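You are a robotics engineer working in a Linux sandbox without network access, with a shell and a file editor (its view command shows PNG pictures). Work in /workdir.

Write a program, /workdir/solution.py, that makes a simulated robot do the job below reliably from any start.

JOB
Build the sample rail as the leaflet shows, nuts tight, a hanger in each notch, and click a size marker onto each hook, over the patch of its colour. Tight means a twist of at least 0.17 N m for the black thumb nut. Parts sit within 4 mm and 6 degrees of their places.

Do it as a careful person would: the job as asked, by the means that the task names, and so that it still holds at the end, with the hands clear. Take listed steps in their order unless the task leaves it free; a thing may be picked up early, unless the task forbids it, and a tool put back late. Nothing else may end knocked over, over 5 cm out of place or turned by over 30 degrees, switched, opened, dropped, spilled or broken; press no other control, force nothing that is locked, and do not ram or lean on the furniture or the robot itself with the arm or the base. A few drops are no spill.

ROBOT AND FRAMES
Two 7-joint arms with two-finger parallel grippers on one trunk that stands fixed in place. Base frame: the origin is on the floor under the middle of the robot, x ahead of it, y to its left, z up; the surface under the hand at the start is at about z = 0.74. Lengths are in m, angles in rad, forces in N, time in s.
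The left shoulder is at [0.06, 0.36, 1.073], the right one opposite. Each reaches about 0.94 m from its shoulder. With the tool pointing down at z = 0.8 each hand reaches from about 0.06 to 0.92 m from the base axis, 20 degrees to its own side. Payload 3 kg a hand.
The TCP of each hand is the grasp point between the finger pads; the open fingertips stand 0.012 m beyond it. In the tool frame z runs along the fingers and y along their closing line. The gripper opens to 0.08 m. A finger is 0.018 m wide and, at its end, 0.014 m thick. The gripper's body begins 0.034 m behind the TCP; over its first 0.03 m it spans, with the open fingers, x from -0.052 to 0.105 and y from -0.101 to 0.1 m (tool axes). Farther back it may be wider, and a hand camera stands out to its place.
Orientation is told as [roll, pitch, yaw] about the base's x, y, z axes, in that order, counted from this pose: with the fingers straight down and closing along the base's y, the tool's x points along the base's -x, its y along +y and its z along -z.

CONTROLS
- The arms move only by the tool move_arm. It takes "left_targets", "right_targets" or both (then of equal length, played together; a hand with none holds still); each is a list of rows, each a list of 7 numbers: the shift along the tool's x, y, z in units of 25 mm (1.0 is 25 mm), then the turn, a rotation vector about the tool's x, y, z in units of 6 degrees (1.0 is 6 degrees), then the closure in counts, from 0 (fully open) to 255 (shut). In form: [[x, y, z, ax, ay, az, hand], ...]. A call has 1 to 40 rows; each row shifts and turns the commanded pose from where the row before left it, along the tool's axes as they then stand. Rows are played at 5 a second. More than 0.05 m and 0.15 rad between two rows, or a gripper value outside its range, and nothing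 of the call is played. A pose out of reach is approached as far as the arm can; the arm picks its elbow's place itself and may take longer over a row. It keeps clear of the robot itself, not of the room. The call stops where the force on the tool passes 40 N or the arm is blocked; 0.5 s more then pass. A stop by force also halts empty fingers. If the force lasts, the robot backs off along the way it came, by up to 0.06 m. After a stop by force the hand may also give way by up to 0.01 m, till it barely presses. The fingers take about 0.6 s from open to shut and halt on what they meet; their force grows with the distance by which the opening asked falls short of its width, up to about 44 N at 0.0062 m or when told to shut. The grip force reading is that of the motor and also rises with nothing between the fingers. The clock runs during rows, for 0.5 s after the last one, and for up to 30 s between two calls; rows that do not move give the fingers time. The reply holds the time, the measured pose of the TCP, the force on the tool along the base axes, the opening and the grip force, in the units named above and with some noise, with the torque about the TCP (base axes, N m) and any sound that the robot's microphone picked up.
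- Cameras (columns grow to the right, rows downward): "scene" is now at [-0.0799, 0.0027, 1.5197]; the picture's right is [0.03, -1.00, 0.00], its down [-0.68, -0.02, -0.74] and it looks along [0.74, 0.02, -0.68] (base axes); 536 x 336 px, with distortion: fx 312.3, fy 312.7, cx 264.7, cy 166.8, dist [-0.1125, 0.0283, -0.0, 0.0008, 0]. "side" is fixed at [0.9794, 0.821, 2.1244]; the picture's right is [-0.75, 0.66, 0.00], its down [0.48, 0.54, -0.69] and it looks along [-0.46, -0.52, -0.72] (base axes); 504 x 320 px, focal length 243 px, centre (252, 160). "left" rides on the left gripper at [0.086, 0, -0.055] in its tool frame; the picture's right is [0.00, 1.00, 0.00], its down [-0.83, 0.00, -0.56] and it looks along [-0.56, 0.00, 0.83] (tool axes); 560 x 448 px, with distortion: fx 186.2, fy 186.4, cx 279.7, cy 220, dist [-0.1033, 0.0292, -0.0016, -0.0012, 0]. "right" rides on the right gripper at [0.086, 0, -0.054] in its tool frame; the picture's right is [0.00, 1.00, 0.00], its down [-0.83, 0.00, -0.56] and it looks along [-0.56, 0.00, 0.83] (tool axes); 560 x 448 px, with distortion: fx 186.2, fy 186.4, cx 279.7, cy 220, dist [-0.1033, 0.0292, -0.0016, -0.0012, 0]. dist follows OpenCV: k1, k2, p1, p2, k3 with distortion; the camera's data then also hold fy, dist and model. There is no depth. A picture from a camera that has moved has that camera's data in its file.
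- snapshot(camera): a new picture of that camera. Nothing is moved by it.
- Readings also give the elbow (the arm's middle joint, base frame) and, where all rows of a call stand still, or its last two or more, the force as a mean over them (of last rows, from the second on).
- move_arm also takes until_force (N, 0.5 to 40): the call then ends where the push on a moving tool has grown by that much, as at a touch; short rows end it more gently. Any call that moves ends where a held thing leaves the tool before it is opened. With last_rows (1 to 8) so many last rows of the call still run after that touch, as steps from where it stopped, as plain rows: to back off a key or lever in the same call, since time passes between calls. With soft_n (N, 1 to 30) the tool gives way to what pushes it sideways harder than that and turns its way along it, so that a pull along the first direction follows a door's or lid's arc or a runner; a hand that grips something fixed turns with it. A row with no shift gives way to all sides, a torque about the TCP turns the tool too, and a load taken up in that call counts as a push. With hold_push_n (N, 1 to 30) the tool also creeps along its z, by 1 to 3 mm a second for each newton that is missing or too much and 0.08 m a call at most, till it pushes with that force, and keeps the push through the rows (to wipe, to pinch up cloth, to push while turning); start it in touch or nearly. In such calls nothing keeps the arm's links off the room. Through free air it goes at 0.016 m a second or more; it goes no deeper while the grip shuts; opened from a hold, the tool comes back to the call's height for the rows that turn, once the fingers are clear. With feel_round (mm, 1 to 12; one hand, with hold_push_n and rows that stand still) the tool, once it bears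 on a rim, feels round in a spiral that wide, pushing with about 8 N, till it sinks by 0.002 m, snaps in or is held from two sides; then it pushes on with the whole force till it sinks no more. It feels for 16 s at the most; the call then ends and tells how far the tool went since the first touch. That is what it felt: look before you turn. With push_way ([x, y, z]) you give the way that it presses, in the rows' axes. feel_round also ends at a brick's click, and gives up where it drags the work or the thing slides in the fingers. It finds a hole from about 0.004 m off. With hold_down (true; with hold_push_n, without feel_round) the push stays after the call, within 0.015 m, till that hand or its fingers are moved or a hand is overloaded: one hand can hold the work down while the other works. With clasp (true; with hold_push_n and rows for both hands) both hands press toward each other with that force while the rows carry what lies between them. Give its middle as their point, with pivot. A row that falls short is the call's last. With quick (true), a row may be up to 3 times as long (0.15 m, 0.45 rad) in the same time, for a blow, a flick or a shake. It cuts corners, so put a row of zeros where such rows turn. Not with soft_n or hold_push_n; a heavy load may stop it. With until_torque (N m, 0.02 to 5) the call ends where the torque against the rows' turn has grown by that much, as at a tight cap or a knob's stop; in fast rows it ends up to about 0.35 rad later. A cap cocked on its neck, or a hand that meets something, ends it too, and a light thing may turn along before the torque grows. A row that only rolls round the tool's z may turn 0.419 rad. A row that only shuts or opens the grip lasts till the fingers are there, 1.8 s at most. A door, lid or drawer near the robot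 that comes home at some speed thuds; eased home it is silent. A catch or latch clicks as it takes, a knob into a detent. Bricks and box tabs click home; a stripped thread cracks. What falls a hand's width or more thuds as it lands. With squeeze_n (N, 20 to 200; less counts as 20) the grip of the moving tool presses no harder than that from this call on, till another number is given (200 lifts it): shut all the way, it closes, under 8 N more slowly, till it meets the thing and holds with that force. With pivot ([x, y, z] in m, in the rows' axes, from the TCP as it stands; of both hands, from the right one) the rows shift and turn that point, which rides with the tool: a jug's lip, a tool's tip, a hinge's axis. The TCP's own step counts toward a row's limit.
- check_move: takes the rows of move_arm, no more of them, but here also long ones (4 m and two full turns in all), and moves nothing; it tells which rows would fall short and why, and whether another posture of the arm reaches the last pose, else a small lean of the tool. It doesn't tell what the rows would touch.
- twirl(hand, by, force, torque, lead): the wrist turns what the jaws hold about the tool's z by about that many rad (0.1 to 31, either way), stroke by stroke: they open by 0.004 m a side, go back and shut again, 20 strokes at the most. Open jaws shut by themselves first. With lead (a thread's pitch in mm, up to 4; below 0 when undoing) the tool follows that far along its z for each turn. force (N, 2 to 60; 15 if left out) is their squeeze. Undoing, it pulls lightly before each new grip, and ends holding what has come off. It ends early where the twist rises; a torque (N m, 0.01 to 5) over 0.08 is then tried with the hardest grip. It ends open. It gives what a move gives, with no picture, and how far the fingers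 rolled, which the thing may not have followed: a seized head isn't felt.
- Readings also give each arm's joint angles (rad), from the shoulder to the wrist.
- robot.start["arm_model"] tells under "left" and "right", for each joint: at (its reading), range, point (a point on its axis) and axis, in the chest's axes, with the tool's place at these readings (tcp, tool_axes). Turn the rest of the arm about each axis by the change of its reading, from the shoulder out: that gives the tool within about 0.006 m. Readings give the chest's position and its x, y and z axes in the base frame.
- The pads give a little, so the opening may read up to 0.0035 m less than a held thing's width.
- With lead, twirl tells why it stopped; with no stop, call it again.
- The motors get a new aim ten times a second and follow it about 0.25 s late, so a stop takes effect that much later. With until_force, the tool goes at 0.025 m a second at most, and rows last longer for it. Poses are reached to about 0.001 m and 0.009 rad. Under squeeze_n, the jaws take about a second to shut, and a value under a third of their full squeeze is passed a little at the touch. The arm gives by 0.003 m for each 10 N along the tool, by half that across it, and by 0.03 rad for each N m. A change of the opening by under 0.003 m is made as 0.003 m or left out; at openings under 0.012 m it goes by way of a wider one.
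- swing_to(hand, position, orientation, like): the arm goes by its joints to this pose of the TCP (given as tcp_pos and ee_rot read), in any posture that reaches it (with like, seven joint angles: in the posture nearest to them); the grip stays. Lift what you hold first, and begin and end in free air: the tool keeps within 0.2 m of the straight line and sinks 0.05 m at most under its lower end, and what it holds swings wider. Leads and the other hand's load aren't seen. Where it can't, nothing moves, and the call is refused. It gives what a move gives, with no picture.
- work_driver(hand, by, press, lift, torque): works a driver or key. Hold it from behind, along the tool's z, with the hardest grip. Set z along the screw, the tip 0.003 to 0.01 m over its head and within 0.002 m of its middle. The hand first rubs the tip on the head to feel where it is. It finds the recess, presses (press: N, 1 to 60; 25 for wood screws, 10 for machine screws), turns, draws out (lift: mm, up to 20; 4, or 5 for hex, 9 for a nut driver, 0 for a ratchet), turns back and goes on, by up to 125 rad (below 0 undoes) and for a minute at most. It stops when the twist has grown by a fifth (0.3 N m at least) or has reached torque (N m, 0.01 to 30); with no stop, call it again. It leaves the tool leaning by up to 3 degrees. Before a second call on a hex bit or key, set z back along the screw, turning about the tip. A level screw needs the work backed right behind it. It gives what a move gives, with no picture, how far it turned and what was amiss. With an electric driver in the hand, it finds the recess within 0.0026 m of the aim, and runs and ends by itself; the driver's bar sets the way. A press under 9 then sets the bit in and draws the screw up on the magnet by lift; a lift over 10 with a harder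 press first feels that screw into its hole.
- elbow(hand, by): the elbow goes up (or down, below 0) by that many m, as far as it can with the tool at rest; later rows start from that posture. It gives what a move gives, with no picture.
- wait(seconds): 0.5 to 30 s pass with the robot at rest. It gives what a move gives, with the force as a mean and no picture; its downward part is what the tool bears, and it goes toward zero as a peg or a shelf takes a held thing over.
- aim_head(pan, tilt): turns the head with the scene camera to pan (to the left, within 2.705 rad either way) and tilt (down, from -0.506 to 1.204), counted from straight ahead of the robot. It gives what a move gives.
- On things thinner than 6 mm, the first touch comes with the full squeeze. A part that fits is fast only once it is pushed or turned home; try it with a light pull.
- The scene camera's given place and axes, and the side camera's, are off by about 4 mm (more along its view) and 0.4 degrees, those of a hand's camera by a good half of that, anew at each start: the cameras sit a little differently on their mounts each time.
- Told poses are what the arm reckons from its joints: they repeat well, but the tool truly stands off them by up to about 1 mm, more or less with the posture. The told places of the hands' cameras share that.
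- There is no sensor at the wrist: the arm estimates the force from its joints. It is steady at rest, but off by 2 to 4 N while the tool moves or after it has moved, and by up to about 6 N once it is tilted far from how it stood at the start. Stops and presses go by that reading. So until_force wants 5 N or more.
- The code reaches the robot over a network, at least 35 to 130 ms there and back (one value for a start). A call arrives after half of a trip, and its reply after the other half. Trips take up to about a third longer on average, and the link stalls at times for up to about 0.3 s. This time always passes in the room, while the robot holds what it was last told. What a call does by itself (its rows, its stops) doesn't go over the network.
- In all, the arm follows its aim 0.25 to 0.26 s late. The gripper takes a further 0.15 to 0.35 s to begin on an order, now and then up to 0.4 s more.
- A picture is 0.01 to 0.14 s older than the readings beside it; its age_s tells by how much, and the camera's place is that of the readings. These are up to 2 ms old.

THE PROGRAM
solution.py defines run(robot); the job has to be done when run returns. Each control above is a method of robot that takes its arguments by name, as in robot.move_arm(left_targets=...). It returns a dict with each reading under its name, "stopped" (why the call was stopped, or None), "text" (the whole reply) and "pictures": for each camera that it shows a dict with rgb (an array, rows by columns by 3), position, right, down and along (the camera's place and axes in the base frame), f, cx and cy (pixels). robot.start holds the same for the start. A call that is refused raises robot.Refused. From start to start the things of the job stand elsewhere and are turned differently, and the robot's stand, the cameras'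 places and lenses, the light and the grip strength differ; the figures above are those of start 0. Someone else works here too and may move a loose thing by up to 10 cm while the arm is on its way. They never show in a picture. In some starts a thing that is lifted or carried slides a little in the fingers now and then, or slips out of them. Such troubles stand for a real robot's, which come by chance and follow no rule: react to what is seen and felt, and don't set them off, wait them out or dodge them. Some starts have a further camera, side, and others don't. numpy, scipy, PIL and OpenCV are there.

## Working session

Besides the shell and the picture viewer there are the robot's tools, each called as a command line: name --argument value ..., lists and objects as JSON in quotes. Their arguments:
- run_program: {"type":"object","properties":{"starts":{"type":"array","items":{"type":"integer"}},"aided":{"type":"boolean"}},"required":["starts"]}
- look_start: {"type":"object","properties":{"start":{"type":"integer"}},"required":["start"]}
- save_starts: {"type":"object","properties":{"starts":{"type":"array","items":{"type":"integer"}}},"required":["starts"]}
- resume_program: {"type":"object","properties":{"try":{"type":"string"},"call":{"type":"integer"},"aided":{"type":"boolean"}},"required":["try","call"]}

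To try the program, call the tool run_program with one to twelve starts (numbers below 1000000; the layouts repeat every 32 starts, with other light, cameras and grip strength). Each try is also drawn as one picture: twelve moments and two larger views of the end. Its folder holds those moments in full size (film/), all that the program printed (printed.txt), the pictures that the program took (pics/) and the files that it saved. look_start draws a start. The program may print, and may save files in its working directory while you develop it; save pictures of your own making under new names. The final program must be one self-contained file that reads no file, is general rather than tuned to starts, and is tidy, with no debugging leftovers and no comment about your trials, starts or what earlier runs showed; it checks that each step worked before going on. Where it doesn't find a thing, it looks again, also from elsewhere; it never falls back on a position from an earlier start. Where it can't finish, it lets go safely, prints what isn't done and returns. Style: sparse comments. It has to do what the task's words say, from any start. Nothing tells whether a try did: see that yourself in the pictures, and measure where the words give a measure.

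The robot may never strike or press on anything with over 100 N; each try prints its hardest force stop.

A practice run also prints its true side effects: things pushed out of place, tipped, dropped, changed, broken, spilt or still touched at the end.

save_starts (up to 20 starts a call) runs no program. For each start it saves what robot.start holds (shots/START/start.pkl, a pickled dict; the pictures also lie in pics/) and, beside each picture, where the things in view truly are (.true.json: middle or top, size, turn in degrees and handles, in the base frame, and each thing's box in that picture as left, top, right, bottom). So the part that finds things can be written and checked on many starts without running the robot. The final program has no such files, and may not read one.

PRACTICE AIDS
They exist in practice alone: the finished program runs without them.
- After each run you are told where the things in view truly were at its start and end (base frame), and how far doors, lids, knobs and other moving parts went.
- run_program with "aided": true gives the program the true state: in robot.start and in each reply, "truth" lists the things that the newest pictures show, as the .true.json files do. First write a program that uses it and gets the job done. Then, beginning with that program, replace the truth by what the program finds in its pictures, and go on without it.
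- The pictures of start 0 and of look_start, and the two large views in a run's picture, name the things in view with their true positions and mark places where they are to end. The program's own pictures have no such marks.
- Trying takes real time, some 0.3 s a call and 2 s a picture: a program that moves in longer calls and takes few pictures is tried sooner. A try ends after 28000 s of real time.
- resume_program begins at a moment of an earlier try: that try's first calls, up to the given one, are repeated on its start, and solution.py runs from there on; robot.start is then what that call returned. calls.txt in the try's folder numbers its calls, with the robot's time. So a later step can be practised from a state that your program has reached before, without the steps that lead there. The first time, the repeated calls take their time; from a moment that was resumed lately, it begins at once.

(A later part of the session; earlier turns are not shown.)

run_program --starts '[612,613,614,615,616,617,618,619,620,621,622,623]' --aided false

```text
start 612: the program ran to its end; ended at 1823 s after 885 calls; force stops 0; side effects: none; picture: runs/054_start612/film.png
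truly, at the start (base frame, m): rail foot middle [0.739, -0.099, 0.759], turned 164.0 degrees; rail post middle [0.697, -0.351, 0.765], turned -87.0 degrees; rail post middle [0.699, -0.399, 0.765], turned -87.0 degrees; notched rail middle [0.736, -0.301, 0.765], turned 3.0 degrees; small hanger middle [0.745, 0.36, 0.812], turned 19.0 degrees; small hanger middle [0.757, 0.326, 0.812], turned 19.0 degrees; small hanger middle [0.768, 0.292, 0.812], turned 19.0 degrees; small hanger middle [0.78, 0.258, 0.812], turned 19.0 degrees; small hanger middle [0.792, 0.224, 0.812], turned 19.0 degrees; small hanger middle [0.804, 0.19, 0.812], turned 19.0 degrees; black thumb nut middle [0.867, -0.333, 0.754], turned -56.0 degrees; black thumb nut middle [0.83, -0.488, 0.748], turned 21.0 degrees; yellow size marker middle [0.771, -0.452, 0.758], turned 3.0 degrees; orange size marker middle [0.582, -0.395, 0.756], turned 125.0 degrees; red size marker middle [0.831, -0.391, 0.756], turned 27.0 degrees; purple size marker middle [0.63, -0.467, 0.756], turned -20.0 degrees
truly, at the end (base frame, m): rail foot middle [0.637, -0.009, 0.759], turned 99.0 degrees; rail post middle [0.659, -0.155, 0.842], turned 8.0 degrees; rail post middle [0.614, 0.137, 0.842], turned 8.0 degrees; notched rail middle [0.635, -0.008, 0.918], turned 99.0 degrees; small hanger middle [0.62, 0.09, 0.872], turned -171.0 degrees; small hanger middle [0.626, 0.051, 0.872], turned -171.0 degrees; small hanger middle [0.632, 0.01, 0.872], turned -171.0 degrees; small hanger middle [0.638, -0.029, 0.872], turned -171.0 degrees; small hanger middle [0.645, -0.069, 0.872], turned -171.0 degrees; small hanger middle [0.65, -0.108, 0.872], turned -171.0 degrees; black thumb nut middle [0.658, -0.155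, 0.929], turned -42.0 degrees; black thumb nut middle [0.614, 0.137, 0.929], turned 101.0 degrees; yellow size marker middle [0.65, -0.108, 0.94], turned 9.0 degrees; orange size marker middle [0.645, -0.069, 0.94], turned -171.0 degrees; red size marker middle [0.638, -0.029, 0.94], turned 9.0 degrees; purple size marker middle [0.632, 0.01, 0.94], turned 9.0 degrees

start 613: the program ran to its end; ended at 2436 s after 1157 calls; force stops 2, the hardest at 40 N; side effects: none; picture: runs/054_start613/film.png
truly, at the start (base frame, m): rail foot middle [0.796, 0.074, 0.759], turned -167.0 degrees; rail post middle [0.766, -0.178, 0.765], turned -99.0 degrees; rail post middle [0.759, -0.226, 0.765], turned -99.0 degrees; notched rail middle [0.816, -0.138, 0.765], turned -9.0 degrees; small hanger middle [0.82, 0.512, 0.812], turned -14.0 degrees; small hanger middle [0.811, 0.477, 0.812], turned -14.0 degrees; small hanger middle [0.802, 0.442, 0.812], turned -14.0 degrees; small hanger middle [0.793, 0.408, 0.812], turned -14.0 degrees; small hanger middle [0.785, 0.373, 0.812], turned -14.0 degrees; small hanger middle [0.776, 0.338, 0.812], turned -14.0 degrees; black thumb nut middle [0.894, -0.194, 0.754], turned -148.0 degrees; black thumb nut middle [0.883, -0.256, 0.754], turned 15.0 degrees; yellow size marker middle [0.828, -0.308, 0.756], turned 79.0 degrees; orange size marker middle [0.635, -0.239, 0.756], turned 57.0 degrees; red size marker middle [0.861, -0.323, 0.756], turned -92.0 degrees; purple size marker middle [0.712, -0.291, 0.756], turned 76.0 degrees
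truly, at the end (base frame, m): rail foot middle [0.677, 0.101, 0.759], turned 98.0 degrees; rail post middle [0.698, -0.046, 0.842], turned 7.0 degrees; rail post middle [0.655, 0.247, 0.842], turned -84.0 degrees; notched rail middle [0.676, 0.102, 0.918], turned 98.0 degrees; small hanger middle [0.662, 0.2, 0.872], turned -172.0 degrees; small hanger middle [0.667, 0.161, 0.872], turned -172.0 degrees; small hanger middle [0.673, 0.12, 0.872], turned -172.0 degrees; small hanger middle [0.679, 0.081, 0.872], turned -172.0 degrees; small hanger middle [0.684, 0.041, 0.872], turned -172.0 degrees; small hanger middle [0.691, 0.003, 0.872], turned -172.0 degrees; black thumb nut middle [0.698, -0.046, 0.929], turned -133.0 degrees; black thumb nut middle [0.655, 0.247, 0.929], turned 61.0 degrees; yellow size marker middle [0.691, 0.003, 0.94], turned 8.0 degrees; orange size marker middle [0.684, 0.041, 0.94], turned 7.0 degrees; red size marker middle [0.679, 0.081, 0.94], turned -172.0 degrees; purple size marker middle [0.673, 0.12, 0.94], turned 8.0 degrees
foot - the foot did not follow
hanger 0 - the left arm was stopped: stopped in row 26 (left hand): the held thing left the tool; the commanded pose is now the measured one
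hanger 0 - no grip on the hanger will do
marker 2 - the right arm was stopped: stopped in row 21 (right hand): the held thing left the tool; the commanded pose is now the measured one
marker 5 - the right arm was stopped: stopped in row 10 (right hand): the held thing left the tool; the commanded pose is now the measured one

start 614: the program ran to its end; ended at 1870 s after 926 calls; force stops 0; side effects: none; picture: runs/054_start614/film.png
truly, at the start (base frame, m): rail foot middle [0.731, 0.046, 0.759], turned 52.0 degrees; rail post middle [0.713, -0.25, 0.765], turned -90.0 degrees; rail post middle [0.713, -0.298, 0.765], turned -90.0 degrees; notched rail middle [0.755, -0.202, 0.765], turned 0.0 degrees; small hanger middle [0.711, 0.468, 0.812], turned 3.0 degrees; small hanger middle [0.712, 0.432, 0.812], turned 3.0 degrees; small hanger middle [0.714, 0.396, 0.812], turned 3.0 degrees; small hanger middle [0.716, 0.361, 0.812], turned 3.0 degrees; small hanger middle [0.718, 0.325, 0.812], turned 3.0 degrees; small hanger middle [0.72, 0.289, 0.812], turned 3.0 degrees; black thumb nut middle [0.886, -0.255, 0.754], turned -75.0 degrees; black thumb nut middle [0.891, -0.362, 0.754], turned 30.0 degrees; yellow size marker middle [0.857, -0.313, 0.756], turned -111.0 degrees; orange size marker middle [0.607, -0.354, 0.756], turned -40.0 degrees; red size marker middle [0.836, -0.355, 0.758], turned 0.0 degrees; purple size marker middle [0.674, -0.355, 0.758], turned 0.0 degrees
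truly, at the end (base frame, m): rail foot middle [0.667, 0.047, 0.759], turned 95.0 degrees; rail post middle [0.68, -0.1, 0.842], turned 3.0 degrees; rail post middle [0.654, 0.194, 0.842], turned 3.0 degrees; notched rail middle [0.666, 0.047, 0.918], turned 95.0 degrees; small hanger middle [0.657, 0.146, 0.872], turned -175.0 degrees; small hanger middle [0.661, 0.106, 0.872], turned -175.0 degrees; small hanger middle [0.663, 0.067, 0.872], turned -175.0 degrees; small hanger middle [0.668, 0.027, 0.872], turned -174.0 degrees; small hanger middle [0.672, -0.012, 0.872], turned -175.0 degrees; small hanger middle [0.675, -0.053, 0.872], turned -175.0 degrees; black thumb nut middle [0.68, -0.1, 0.929], turned -46.0 degrees; black thumb nut middle [0.654, 0.194, 0.929], turned 99.0 degrees; yellow size marker middle [0.675, -0.053, 0.94], turned -175.0 degrees; orange size marker middle [0.672, -0.012, 0.94], turned 5.0 degrees; red size marker middle [0.668, 0.027, 0.94], turned 6.0 degrees; purple size marker middle [0.663, 0.067, 0.94], turned 5.0 degrees
nut 1 - the right arm was stopped: stopped in row 7 (right hand): the held thing left the tool; the commanded pose is now the measured one
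marker 3 - the right arm was stopped: stopped in row 3 (right hand): the held thing left the tool; the commanded pose is now the measured one

start 615: the program ran to its end; ended at 1714 s after 807 calls; force stops 0; side effects: none; picture: runs/054_start615/film.png
truly, at the start (base frame, m): rail foot middle [0.751, 0.028, 0.759], turned 103.0 degrees; rail post middle [0.713, -0.25, 0.765], turned -90.0 degrees; rail post middle [0.713, -0.298, 0.765], turned -90.0 degrees; notched rail middle [0.755, -0.202, 0.765], turned 0.0 degrees; small hanger middle [0.766, 0.456, 0.812], turned -11.0 degrees; small hanger middle [0.759, 0.421, 0.812], turned -11.0 degrees; small hanger middle [0.752, 0.385, 0.812], turned -11.0 degrees; small hanger middle [0.746, 0.35, 0.812], turned -11.0 degrees; small hanger middle [0.739, 0.315, 0.812], turned -11.0 degrees; small hanger middle [0.732, 0.279, 0.812], turned -11.0 degrees; black thumb nut middle [0.861, -0.263, 0.754], turned 57.0 degrees; black thumb nut middle [0.668, -0.394, 0.748], turned -84.0 degrees; yellow size marker middle [0.782, -0.355, 0.758], turned 0.0 degrees; orange size marker middle [0.578, -0.376, 0.753], turned 47.0 degrees; red size marker middle [0.836, -0.355, 0.758], turned 0.0 degrees; purple size marker middle [0.832, -0.409, 0.75], turned -10.0 degrees
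truly, at the end (base frame, m): rail foot middle [0.659, 0.028, 0.759], turned 92.0 degrees; rail post middle [0.663, -0.119, 0.842], turned 0.0 degrees; rail post middle [0.655, 0.176, 0.842], turned 0.0 degrees; notched rail middle [0.658, 0.028, 0.918], turned 92.0 degrees; small hanger middle [0.655, 0.129, 0.872], turned -178.0 degrees; small hanger middle [0.656, 0.089, 0.872], turned -178.0 degrees; small hanger middle [0.657, 0.049, 0.872], turned -178.0 degrees; small hanger middle [0.658, 0.01, 0.872], turned -178.0 degrees; small hanger middle [0.66, -0.031, 0.872], turned -178.0 degrees; small hanger middle [0.661, -0.072, 0.872], turned -178.0 degrees; black thumb nut middle [0.663, -0.119, 0.929], turned 10.0 degrees; black thumb nut middle [0.655, 0.176, 0.929], turned -14.0 degrees; yellow size marker middle [0.661, -0.072, 0.94], turned 1.0 degrees; orange size marker middle [0.66, -0.031, 0.94], turned 2.0 degrees; red size marker middle [0.658, 0.01, 0.94], turned 2.0 degrees; purple size marker middle [0.657, 0.049, 0.94], turned 2.0 degrees

start 616: the program ran to its end; ended at 1872 s after 913 calls; force stops 0; side effects: none; picture: runs/054_start616/film.png
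truly, at the start (base frame, m): rail foot middle [0.757, 0.012, 0.759], turned 38.0 degrees; rail post middle [0.713, -0.25, 0.765], turned -90.0 degrees; rail post middle [0.713, -0.298, 0.765], turned -90.0 degrees; notched rail middle [0.755, -0.202, 0.765], turned 0.0 degrees; small hanger middle [0.759, 0.462, 0.812], turned -6.0 degrees; small hanger middle [0.755, 0.426, 0.812], turned -6.0 degrees; small hanger middle [0.751, 0.391, 0.812], turned -6.0 degrees; small hanger middle [0.747, 0.355, 0.812], turned -6.0 degrees; small hanger middle [0.743, 0.319, 0.812], turned -6.0 degrees; small hanger middle [0.739, 0.283, 0.812], turned -6.0 degrees; black thumb nut middle [0.865, -0.248, 0.754], turned 180.0 degrees; black thumb nut middle [0.865, -0.302, 0.754], turned 180.0 degrees; yellow size marker middle [0.797, -0.335, 0.756], turned -104.0 degrees; orange size marker middle [0.585, -0.377, 0.754], turned 123.0 degrees; red size marker middle [0.766, -0.396, 0.753], turned 82.0 degrees; purple size marker middle [0.649, -0.395, 0.753], turned 52.0 degrees
truly, at the end (base frame, m): rail foot middle [0.673, 0.036, 0.759], turned 91.0 degrees; rail post middle [0.677, -0.111, 0.842], turned 0.0 degrees; rail post middle [0.67, 0.184, 0.842], turned -1.0 degrees; notched rail middle [0.673, 0.038, 0.918], turned 92.0 degrees; small hanger middle [0.67, 0.137, 0.872], turned -178.0 degrees; small hanger middle [0.672, 0.096, 0.872], turned -178.0 degrees; small hanger middle [0.673, 0.056, 0.872], turned -178.0 degrees; small hanger middle [0.675, 0.018, 0.872], turned -178.0 degrees; small hanger middle [0.676, -0.023, 0.872], turned -178.0 degrees; small hanger middle [0.676, -0.064, 0.872], turned -178.0 degrees; black thumb nut middle [0.677,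 -0.111, 0.929], turned 140.0 degrees; black thumb nut middle [0.67, 0.184, 0.929], turned -137.0 degrees; yellow size marker middle [0.676, -0.064, 0.94], turned -178.0 degrees; orange size marker middle [0.676, -0.023, 0.94], turned -178.0 degrees; red size marker middle [0.675, 0.018, 0.94], turned -178.0 degrees; purple size marker middle [0.673, 0.056, 0.94], turned 3.0 degrees

start 617: the program ran to its end; ended at 1887 s after 911 calls; force stops 0; side effects: none; picture: runs/054_start617/film.png
truly, at the start (base frame, m): rail foot middle [0.748, -0.033, 0.759], turned -177.0 degrees; rail post middle [0.728, -0.243, 0.765], turned -96.0 degrees; rail post middle [0.723, -0.291, 0.765], turned -96.0 degrees; notched rail middle [0.775, -0.2, 0.765], turned -6.0 degrees; small hanger middle [0.702, 0.468, 0.812], turned 12.0 degrees; small hanger middle [0.71, 0.433, 0.812], turned 12.0 degrees; small hanger middle [0.717, 0.398, 0.812], turned 12.0 degrees; small hanger middle [0.725, 0.363, 0.812], turned 12.0 degrees; small hanger middle [0.733, 0.328, 0.812], turned 12.0 degrees; small hanger middle [0.741, 0.293, 0.812], turned 12.0 degrees; black thumb nut middle [0.879, -0.258, 0.754], turned 174.0 degrees; black thumb nut middle [0.874, -0.311, 0.754], turned 174.0 degrees; yellow size marker middle [0.664, -0.325, 0.756], turned 29.0 degrees; orange size marker middle [0.587, -0.323, 0.753], turned 153.0 degrees; red size marker middle [0.839, -0.361, 0.758], turned -6.0 degrees; purple size marker middle [0.857, -0.391, 0.756], turned 169.0 degrees
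truly, at the end (base frame, m): rail foot middle [0.665, 0.046, 0.759], turned 94.0 degrees; rail post middle [0.675, -0.102, 0.842], turned 2.0 degrees; rail post middle [0.655, 0.193, 0.842], turned -88.0 degrees; notched rail middle [0.666, 0.046, 0.918], turned 94.0 degrees; small hanger middle [0.659, 0.146, 0.872], turned -176.0 degrees; small hanger middle [0.662, 0.107, 0.872], turned -175.0 degrees; small hanger middle [0.665, 0.064, 0.872], turned -176.0 degrees; small hanger middle [0.668, 0.026, 0.872], turned -176.0 degrees; small hanger middle [0.671, -0.013, 0.872], turned -176.0 degrees; small hanger middle [0.674, -0.055, 0.872], turned -176.0 degrees; black thumb nut middle [0.675, -0.102, 0.929], turned 129.0 degrees; black thumb nut middle [0.656, 0.193, 0.929], turned -141.0 degrees; yellow size marker middle [0.674, -0.055, 0.94], turned 4.0 degrees; orange size marker middle [0.671, -0.013, 0.94], turned -176.0 degrees; red size marker middle [0.668, 0.026, 0.94], turned 5.0 degrees; purple size marker middle [0.665, 0.064, 0.94], turned -176.0 degrees

start 618: the program ran to its end; ended at 2169 s after 1023 calls; force stops 0; side effects: none; picture: runs/054_start618/film.png
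truly, at the start (base frame, m): rail foot middle [0.689, -0.063, 0.759], turned -104.0 degrees; rail post middle [0.713, -0.35, 0.765], turned -90.0 degrees; rail post middle [0.713, -0.398, 0.765], turned -90.0 degrees; notched rail middle [0.755, -0.302, 0.765], turned 0.0 degrees; small hanger middle [0.712, 0.37, 0.812], turned 3.0 degrees; small hanger middle [0.714, 0.334, 0.812], turned 3.0 degrees; small hanger middle [0.715, 0.298, 0.812], turned 3.0 degrees; small hanger middle [0.717, 0.262, 0.812], turned 3.0 degrees; small hanger middle [0.719, 0.226, 0.812], turned 3.0 degrees; small hanger middle [0.72, 0.19, 0.812], turned 3.0 degrees; black thumb nut middle [0.865, -0.348, 0.754], turned 180.0 degrees; black thumb nut middle [0.844, -0.391, 0.754], turned 9.0 degrees; yellow size marker middle [0.643, -0.492, 0.754], turned 118.0 degrees; orange size marker middle [0.578, -0.382, 0.753], turned 135.0 degrees; red size marker middle [0.879, -0.472, 0.756], turned 42.0 degrees; purple size marker middle [0.694, -0.5, 0.752], turned 80.0 degrees
truly, at the end (base frame, m): rail foot middle [0.643, -0.023, 0.759], turned 93.0 degrees; rail post middle [0.65, -0.171, 0.842], turned 1.0 degrees; rail post middle [0.635, 0.125, 0.842], turned 1.0 degrees; notched rail middle [0.643, -0.024, 0.918], turned 93.0 degrees; small hanger middle [0.637, 0.076, 0.872], turned -177.0 degrees; small hanger middle [0.639, 0.036, 0.872], turned -177.0 degrees; small hanger middle [0.642, -0.004, 0.872], turned -176.0 degrees; small hanger middle [0.644, -0.043, 0.872], turned -177.0 degrees; small hanger middle [0.647, -0.084, 0.872], turned -176.0 degrees; small hanger middle [0.649, -0.123, 0.872], turned -176.0 degrees; black thumb nut middle [0.65, -0.171,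 0.929], turned -138.0 degrees; black thumb nut middle [0.635, 0.125, 0.929], turned 23.0 degrees; yellow size marker middle [0.649, -0.123, 0.94], turned -176.0 degrees; orange size marker middle [0.647, -0.084, 0.94], turned -176.0 degrees; red size marker middle [0.644, -0.043, 0.94], turned 3.0 degrees; purple size marker middle [0.642, -0.004, 0.94], turned -176.0 degrees
marker 0 - the yellow is not where it should be

start 619: the program ran to its end; ended at 2108 s after 992 calls; force stops 0; side effects: none; picture: runs/054_start619/film.png
truly, at the start (base frame, m): rail foot middle [0.754, -0.061, 0.759], turned -82.0 degrees; rail post middle [0.703, -0.347, 0.765], turned -90.0 degrees; rail post middle [0.703, -0.395, 0.765], turned -90.0 degrees; notched rail middle [0.745, -0.299, 0.765], turned 0.0 degrees; small hanger middle [0.777, 0.362, 0.812], turned -19.0 degrees; small hanger middle [0.766, 0.328, 0.812], turned -19.0 degrees; small hanger middle [0.754, 0.294, 0.812], turned -19.0 degrees; small hanger middle [0.743, 0.26, 0.812], turned -19.0 degrees; small hanger middle [0.731, 0.226, 0.812], turned -19.0 degrees; small hanger middle [0.72, 0.192, 0.812], turned -19.0 degrees; black thumb nut middle [0.843, -0.345, 0.754], turned 8.0 degrees; black thumb nut middle [0.855, -0.398, 0.754], turned -180.0 degrees; yellow size marker middle [0.668, -0.5, 0.751], turned -146.0 degrees; orange size marker middle [0.586, -0.473, 0.756], turned -17.0 degrees; red size marker middle [0.777, -0.495, 0.753], turned -122.0 degrees; purple size marker middle [0.664, -0.452, 0.758], turned 0.0 degrees
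truly, at the end (base frame, m): rail foot middle [0.632, -0.017, 0.759], turned 88.0 degrees; rail post middle [0.628, -0.165, 0.842], turned -4.0 degrees; rail post middle [0.637, 0.131, 0.842], turned -4.0 degrees; notched rail middle [0.632, -0.016, 0.918], turned 88.0 degrees; small hanger middle [0.635, 0.083, 0.872], turned 178.0 degrees; small hanger middle [0.634, 0.043, 0.872], turned 178.0 degrees; small hanger middle [0.633, 0.004, 0.872], turned 178.0 degrees; small hanger middle [0.632, -0.035, 0.872], turned 179.0 degrees; small hanger middle [0.631, -0.077, 0.872], turned 178.0 degrees; small hanger middle [0.63, -0.117, 0.872], turned 178.0 degrees; black thumb nut middle [0.628, -0.165, 0.929], turned -38.0 degrees; black thumb nut middle [0.637, 0.131, 0.929], turned -108.0 degrees; yellow size marker middle [0.63, -0.117, 0.94], turned -2.0 degrees; orange size marker middle [0.631, -0.077, 0.94], turned -2.0 degrees; red size marker middle [0.632, -0.035, 0.94], turned 179.0 degrees; purple size marker middle [0.633, 0.004, 0.94], turned -2.0 degrees
marker 0 - the yellow is not between the pads

start 620: the program ran to its end; ended at 2152 s after 1059 calls; force stops 0; side effects: none; picture: runs/054_start620/film.png
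truly, at the start (base frame, m): rail foot middle [0.727, 0.082, 0.759], turned -106.0 degrees; rail post middle [0.713, -0.2, 0.765], turned -90.0 degrees; rail post middle [0.713, -0.248, 0.765], turned -90.0 degrees; notched rail middle [0.755, -0.152, 0.765], turned 0.0 degrees; small hanger middle [0.744, 0.512, 0.812], turned -12.0 degrees; small hanger middle [0.737, 0.477, 0.812], turned -12.0 degrees; small hanger middle [0.729, 0.442, 0.812], turned -12.0 degrees; small hanger middle [0.722, 0.407, 0.812], turned -12.0 degrees; small hanger middle [0.714, 0.371, 0.812], turned -12.0 degrees; small hanger middle [0.707, 0.336, 0.812], turned -12.0 degrees; black thumb nut middle [0.865, -0.198, 0.754], turned -180.0 degrees; black thumb nut middle [0.882, -0.267, 0.754], turned -98.0 degrees; yellow size marker middle [0.756, -0.347, 0.753], turned 115.0 degrees; orange size marker middle [0.601, -0.334, 0.756], turned -28.0 degrees; red size marker middle [0.816, -0.32, 0.756], turned 159.0 degrees; purple size marker middle [0.888, -0.32, 0.756], turned -85.0 degrees
truly, at the end (base frame, m): rail foot middle [0.649, 0.055, 0.759], turned 100.0 degrees; rail post middle [0.676, -0.09, 0.842], turned 9.0 degrees; rail post middle [0.622, 0.201, 0.842], turned 9.0 degrees; notched rail middle [0.649, 0.056, 0.918], turned 101.0 degrees; small hanger middle [0.63, 0.155, 0.872], turned -169.0 degrees; small hanger middle [0.638, 0.116, 0.872], turned -169.0 degrees; small hanger middle [0.645, 0.077, 0.872], turned -169.0 degrees; small hanger middle [0.653, 0.036, 0.872], turned -169.0 degrees; small hanger middle [0.66, -0.004, 0.872], turned -169.0 degrees; small hanger middle [0.667, -0.041, 0.872], turned -169.0 degrees; black thumb nut middle [0.676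, -0.09, 0.929], turned -131.0 degrees; black thumb nut middle [0.622, 0.201, 0.929], turned -48.0 degrees; yellow size marker middle [0.667, -0.041, 0.94], turned -169.0 degrees; orange size marker middle [0.66, -0.004, 0.94], turned 11.0 degrees; red size marker middle [0.653, 0.036, 0.94], turned -169.0 degrees; purple size marker middle [0.645, 0.077, 0.94], turned -170.0 degrees
foot - no grip on the foot will do

start 621: the program ran to its end; ended at 2012 s after 973 calls; force stops 0; side effects: none; picture: runs/054_start621/film.png
truly, at the start (base frame, m): rail foot middle [0.758, 0.043, 0.759], turned 125.0 degrees; rail post middle [0.718, -0.252, 0.765], turned -87.0 degrees; rail post middle [0.72, -0.3, 0.765], turned -87.0 degrees; notched rail middle [0.757, -0.202, 0.765], turned 3.0 degrees; small hanger middle [0.743, 0.462, 0.812], turned 17.0 degrees; small hanger middle [0.753, 0.427, 0.812], turned 17.0 degrees; small hanger middle [0.764, 0.393, 0.812], turned 17.0 degrees; small hanger middle [0.774, 0.358, 0.812], turned 17.0 degrees; small hanger middle [0.785, 0.324, 0.812], turned 17.0 degrees; small hanger middle [0.796, 0.289, 0.812], turned 17.0 degrees; black thumb nut middle [0.869, -0.243, 0.754], turned -177.0 degrees; black thumb nut middle [0.851, -0.301, 0.754], turned -35.0 degrees; yellow size marker middle [0.791, -0.353, 0.758], turned 3.0 degrees; orange size marker middle [0.582, -0.261, 0.753], turned 55.0 degrees; red size marker middle [0.845, -0.351, 0.758], turned 3.0 degrees; purple size marker middle [0.732, -0.353, 0.756], turned -128.0 degrees
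truly, at the end (base frame, m): rail foot middle [0.663, 0.035, 0.759], turned 89.0 degrees; rail post middle [0.661, -0.113, 0.842], turned -2.0 degrees; rail post middle [0.664, 0.183, 0.842], turned -92.0 degrees; notched rail middle [0.663, 0.035, 0.918], turned 90.0 degrees; small hanger middle [0.664, 0.135, 0.872], turned 180.0 degrees; small hanger middle [0.664, 0.096, 0.872], turned -180.0 degrees; small hanger middle [0.663, 0.055, 0.872], turned 180.0 degrees; small hanger middle [0.664, 0.014, 0.872], turned 180.0 degrees; small hanger middle [0.663, -0.026, 0.872], turned 180.0 degrees; small hanger middle [0.663, -0.065, 0.872], turned -180.0 degrees; black thumb nut middle [0.661, -0.114, 0.929], turned 136.0 degrees; black thumb nut middle [0.664, 0.183, 0.929], turned 9.0 degrees; yellow size marker middle [0.663, -0.065, 0.94], turned 0.0 degrees; orange size marker middle [0.663, -0.026, 0.94], turned 0.0 degrees; red size marker middle [0.664, 0.014, 0.94], turned 0.0 degrees; purple size marker middle [0.663, 0.055, 0.94], turned 180.0 degrees
post 1 - the right arm was stopped: stopped in row 3 (right hand): the held thing left the tool; the commanded pose is now the measured one
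hanger 1 - the left arm was stopped: stopped in row 20 (left hand): the held thing left the tool; the commanded pose is now the measured one
hanger 1 - no grip on the hanger will do

start 622: the program ran to its end; ended at 2010 s after 957 calls; force stops 0; side effects: none; picture: runs/054_start622/film.png
truly, at the start (base frame, m): rail foot middle [0.74, -0.055, 0.759], turned 136.0 degrees; rail post middle [0.713, -0.35, 0.765], turned -90.0 degrees; rail post middle [0.713, -0.398, 0.765], turned -90.0 degrees; notched rail middle [0.755, -0.302, 0.765], turned 0.0 degrees; small hanger middle [0.756, 0.369, 0.812], turned -11.0 degrees; small hanger middle [0.749, 0.333, 0.812], turned -11.0 degrees; small hanger middle [0.742, 0.298, 0.812], turned -11.0 degrees; small hanger middle [0.735, 0.263, 0.812], turned -11.0 degrees; small hanger middle [0.728, 0.227, 0.812], turned -11.0 degrees; small hanger middle [0.721, 0.192, 0.812], turned -11.0 degrees; black thumb nut middle [0.865, -0.348, 0.754], turned 180.0 degrees; black thumb nut middle [0.877, -0.439, 0.754], turned -22.0 degrees; yellow size marker middle [0.644, -0.457, 0.756], turned -173.0 degrees; orange size marker middle [0.599, -0.475, 0.756], turned -18.0 degrees; red size marker middle [0.77, -0.445, 0.756], turned 39.0 degrees; purple size marker middle [0.702, -0.497, 0.753], turned -141.0 degrees
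truly, at the end (base frame, m): rail foot middle [0.655, -0.018, 0.759], turned 88.0 degrees; rail post middle [0.649, -0.166, 0.842], turned -4.0 degrees; rail post middle [0.661, 0.13, 0.842], turned -4.0 degrees; notched rail middle [0.654, -0.017, 0.918], turned 88.0 degrees; small hanger middle [0.659, 0.082, 0.872], turned 178.0 degrees; small hanger middle [0.657, 0.042, 0.872], turned 178.0 degrees; small hanger middle [0.656, 0.003, 0.872], turned 178.0 degrees; small hanger middle [0.654, -0.037, 0.872], turned 178.0 degrees; small hanger middle [0.653, -0.079, 0.872], turned 177.0 degrees; small hanger middle [0.651, -0.117, 0.872], turned 178.0 degrees; black thumb nut middle [0.661, 0.13, 0.929], turned -70.0 degrees; black thumb nut middle [0.649, -0.165, 0.929], turned -7.0 degrees; yellow size marker middle [0.651, -0.117, 0.94], turned 178.0 degrees; orange size marker middle [0.653, -0.079, 0.94], turned -3.0 degrees; red size marker middle [0.654, -0.037, 0.94], turned -2.0 degrees; purple size marker middle [0.656, 0.003, 0.94], turned 178.0 degrees
nut 1 - the nut is not where it should be

start 623: the program ran to its end; ended at 1905 s after 638 calls; force stops 0; side effects: none; picture: runs/054_start623/film.png
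truly, at the start (base frame, m): rail foot middle [0.767, 0.088, 0.759], turned -60.0 degrees; rail post middle [0.713, -0.2, 0.765], turned -90.0 degrees; rail post middle [0.713, -0.248, 0.765], turned -90.0 degrees; notched rail middle [0.755, -0.152, 0.765], turned 0.0 degrees; small hanger middle [0.813, 0.485, 0.812], turned -1.0 degrees; small hanger middle [0.813, 0.45, 0.812], turned -1.0 degrees; small hanger middle [0.813, 0.414, 0.812], turned -1.0 degrees; small hanger middle [0.812, 0.378, 0.812], turned -1.0 degrees; small hanger middle [0.812, 0.342, 0.812], turned -1.0 degrees; small hanger middle [0.812, 0.306, 0.812], turned -1.0 degrees; black thumb nut middle [0.865, -0.198, 0.754], turned 180.0 degrees; black thumb nut middle [0.895, -0.254, 0.754], turned 49.0 degrees; yellow size marker middle [0.782, -0.305, 0.758], turned 0.0 degrees; orange size marker middle [0.62, -0.305, 0.758], turned 0.0 degrees; red size marker middle [0.836, -0.305, 0.758], turned 0.0 degrees; purple size marker middle [0.724, -0.285, 0.756], turned 15.0 degrees
truly, at the end (base frame, m): rail foot middle [0.666, 0.084, 0.759], turned 99.0 degrees; rail post middle [0.691, -0.062, 0.842], turned 8.0 degrees; rail post middle [0.642, 0.23, 0.842], turned 9.0 degrees; notched rail middle [0.666, 0.086, 0.918], turned 100.0 degrees; small hanger middle [0.813, 0.485, 0.812], turned -1.0 degrees; small hanger middle [0.813, 0.45, 0.812], turned -1.0 degrees; small hanger middle [0.813, 0.414, 0.812], turned -1.0 degrees; small hanger middle [0.812, 0.378, 0.812], turned -1.0 degrees; small hanger middle [0.812, 0.342, 0.812], turned -1.0 degrees; small hanger middle [0.812, 0.306, 0.812], turned -1.0 degrees; black thumb nut middle [0.691, -0.062, 0.929], turned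 135.0 degrees; black thumb nut middle [0.993, -0.341, 0.746], turned 102.0 degrees; yellow size marker middle [0.782, -0.305, 0.758], turned 0.0 degrees; orange size marker middle [0.62, -0.305, 0.758], turned 0.0 degrees; red size marker middle [0.836, -0.305, 0.758], turned 0.0 degrees; purple size marker middle [0.724, -0.285, 0.756], turned 15.0 degrees
nut 2 - the right arm was stopped: stopped in row 6 (right hand): the held thing left the tool; the commanded pose is now the measured one
nut 2 - no grip on the nut will do
nut 2 - no grip on the nut will do
nut 2 - no grip on the nut will do
nut 2 - no grip on the nut will do
nut 2 - no grip on the nut will do
nut 2 - no grip on the nut will do
nut 2 - no grip on the nut will do
nut 2 - no grip on the nut will do
nut 2 - no grip on the nut will do
nut 2 - no grip on the nut will do
nut 2 - no grip on the nut will do
Not done: nut 2, tight nut 2, hanger 0, hanger 1, hanger 2, hanger 3, hanger 4, hanger 5, marker 0, marker 1, marker 2, marker 3, marker 4, marker 5, review
```

```bash
cd /workdir; cat dev/ends.py; python dev/ends.py 054 10; ls runs/054_start623 runs/054_start623/film
```

```text
"""ends.py RUN: the last hand picture but a few of every try, side by side -> tmp/a.png"""
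import sys,glob,cv2,numpy as np
sys.path.insert(0,'/workdir/dev'); from mont import mont
ims=[]
for d in sorted(glob.glob(f'/workdir/runs/{sys.argv[1]}_start*')):
    fs=sorted(glob.glob(d+'/pics/*_left.png')+glob.glob(d+'/pics/*_right.png'),key=lambda f:int(f.split('/')[-1].split('_')[0]))
    im=cv2.imread(fs[-int(sys.argv[2]) if sys.argv[2:] else -9])[40:330,70:490].copy()
    cv2.putText(im,d[-3:],(3,16),0,0.6,(0,255,255),2); ims.append(im)
mont(ims,'/workdir/tmp/a.png',4)
runs/054_start623:
calls.txt
film
film.png
pics
printed.txt
solution.py

runs/054_start623/film:
00_0s.png
01_68s.png
02_126s.png
03_259s.png
04_406s.png
05_628s.png
06_833s.png
07_985s.png
08_1172s.png
09_1482s.png
10_1692s.png
11_1905s.png
```

View /workdir/tmp/a.png

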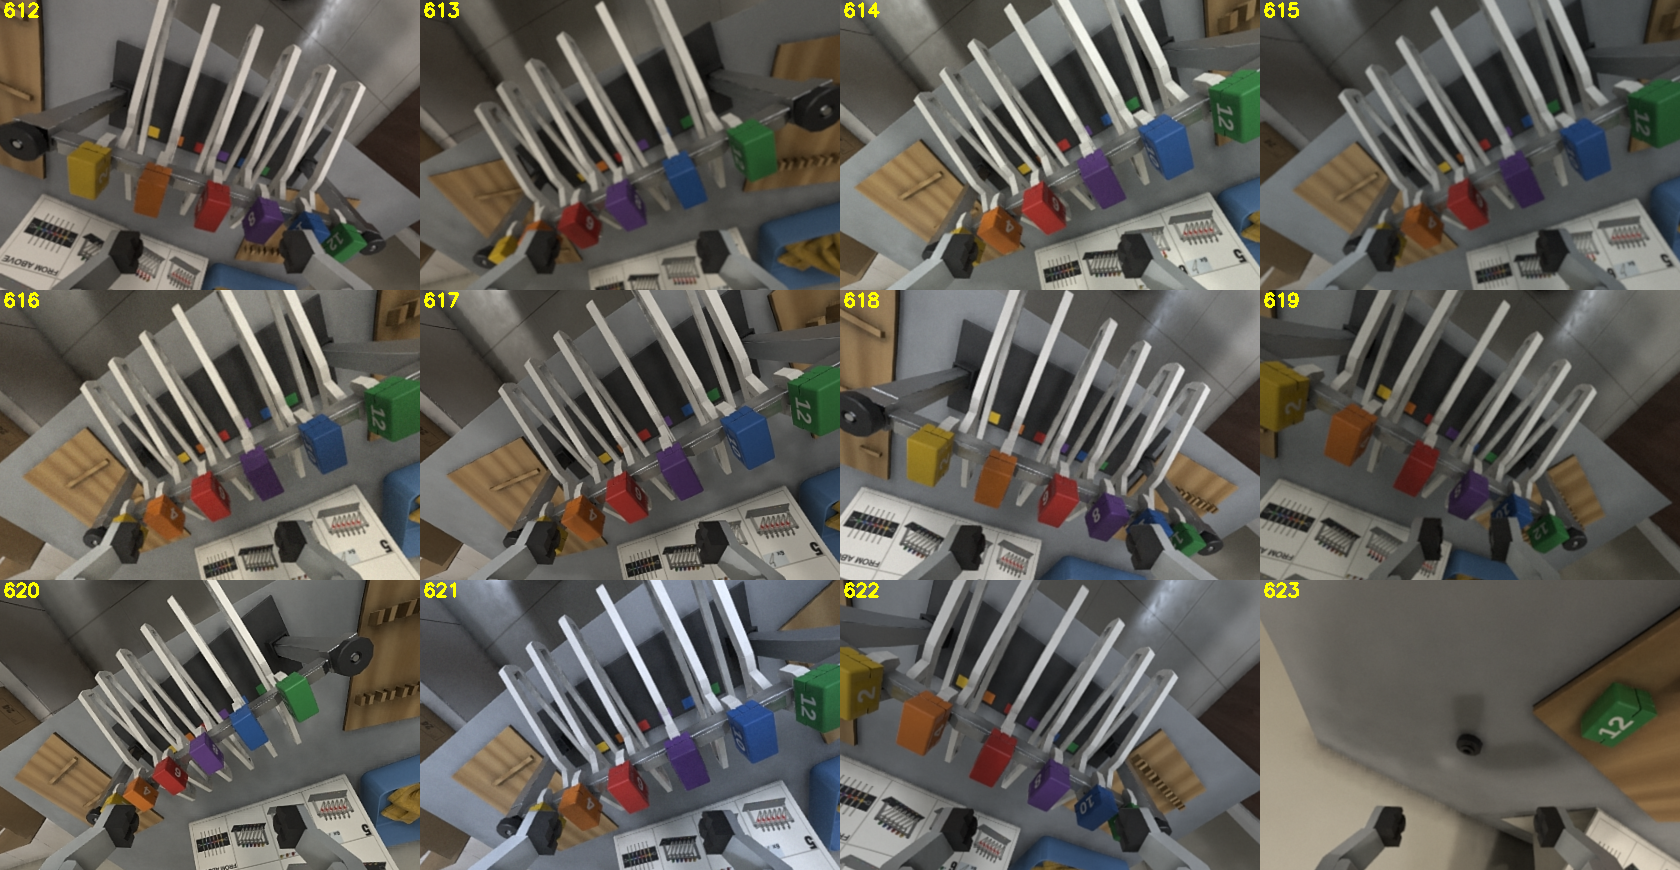

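```bash
cd /workdir && head -3 runs/054_start613/calls.txt | cut -c1-250; grep -n -i "passed\|40 N\|blocked\|overload" runs/054_start613/calls.txt | cut -c1-260 | head; sed -n 1,110p runs/054_start613/calls.txt | cut -c1-150
```

```text
1 3.9 s move_arm
2 5.6 s move_arm
3 7.5 s move_arm
1 3.9 s move_arm
2 5.6 s move_arm
3 7.5 s move_arm
4 8.5 s move_arm
5 10.7 s move_arm
6 10.7 s snapshot
7 13.0 s move_arm
8 13.0 s snapshot
9 15.9 s move_arm
10 18.8 s move_arm
11 18.9 s snapshot
12 21.2 s move_arm
13 21.2 s snapshot
14 23.4 s move_arm
15 23.5 s snapshot
16 55.0 s move_arm
17 60.6 s move_arm
18 60.7 s snapshot
19 61.6 s move_arm
20 63.5 s move_arm
21 64.8 s move_arm
22 68.0 s move_arm
23 69.3 s move_arm
24 70.9 s move_arm
25 72.0 s move_arm
26 74.5 s move_arm
27 74.6 s snapshot
28 78.0 s move_arm
29 80.2 s move_arm
30 80.2 s snapshot
31 81.2 s move_arm
32 83.1 s move_arm
33 85.0 s move_arm
34 89.9 s move_arm
35 91.0 s move_arm
36 92.8 s move_arm
37 94.0 s move_arm
38 96.2 s move_arm
39 96.3 s snapshot
40 100.0 s move_arm
41 102.5 s move_arm
42 102.6 s snapshot
43 103.7 s move_arm
44 105.7 s move_arm
45 107.2 s move_arm
46 109.2 s move_arm
47 110.5 s move_arm
48 112.7 s move_arm
49 113.8 s move_arm
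50 116.7 s move_arm
51 116.7 s snapshot
52 119.8 s move_arm
53 122.4 s move_arm
54 122.5 s snapshot
55 123.4 s move_arm
56 125.3 s move_arm
57 127.2 s move_arm
58 130.5 s move_arm
59 131.8 s move_arm
60 134.0 s move_arm
61 135.2 s move_arm
62 138.0 s move_arm
63 138.1 s snapshot
64 141.2 s move_arm
65 143.2 s move_arm
66 143.2 s snapshot
67 144.1 s move_arm
68 146.1 s move_arm
69 148.1 s move_arm
70 151.7 s move_arm
71 153.0 s move_arm
72 155.2 s move_arm
73 156.4 s move_arm
74 158.2 s move_arm
75 158.3 s snapshot
76 162.1 s move_arm
77 165.5 s move_arm
78 171.5 s move_arm
79 171.5 s snapshot
80 172.4 s move_arm
81 174.3 s move_arm
82 175.7 s move_arm
83 179.0 s move_arm
84 180.4 s move_arm
85 182.6 s move_arm
86 183.8 s move_arm
87 186.2 s move_arm
88 186.3 s snapshot
89 189.8 s move_arm
90 192.9 s move_arm
91 198.4 s move_arm
92 198.5 s snapshot
93 199.4 s move_arm
94 201.4 s move_arm
95 202.9 s move_arm
96 207.9 s move_arm
97 209.3 s move_arm
98 211.5 s move_arm
99 212.6 s move_arm
100 215.1 s move_arm
101 215.1 s snapshot
102 219.1 s move_arm
103 221.3 s move_arm
104 221.3 s snapshot
105 222.2 s move_arm
106 224.2 s move_arm
107 226.1 s move_arm
108 229.2 s move_arm
109 230.6 s move_arm
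110 232.6 s move_arm
```

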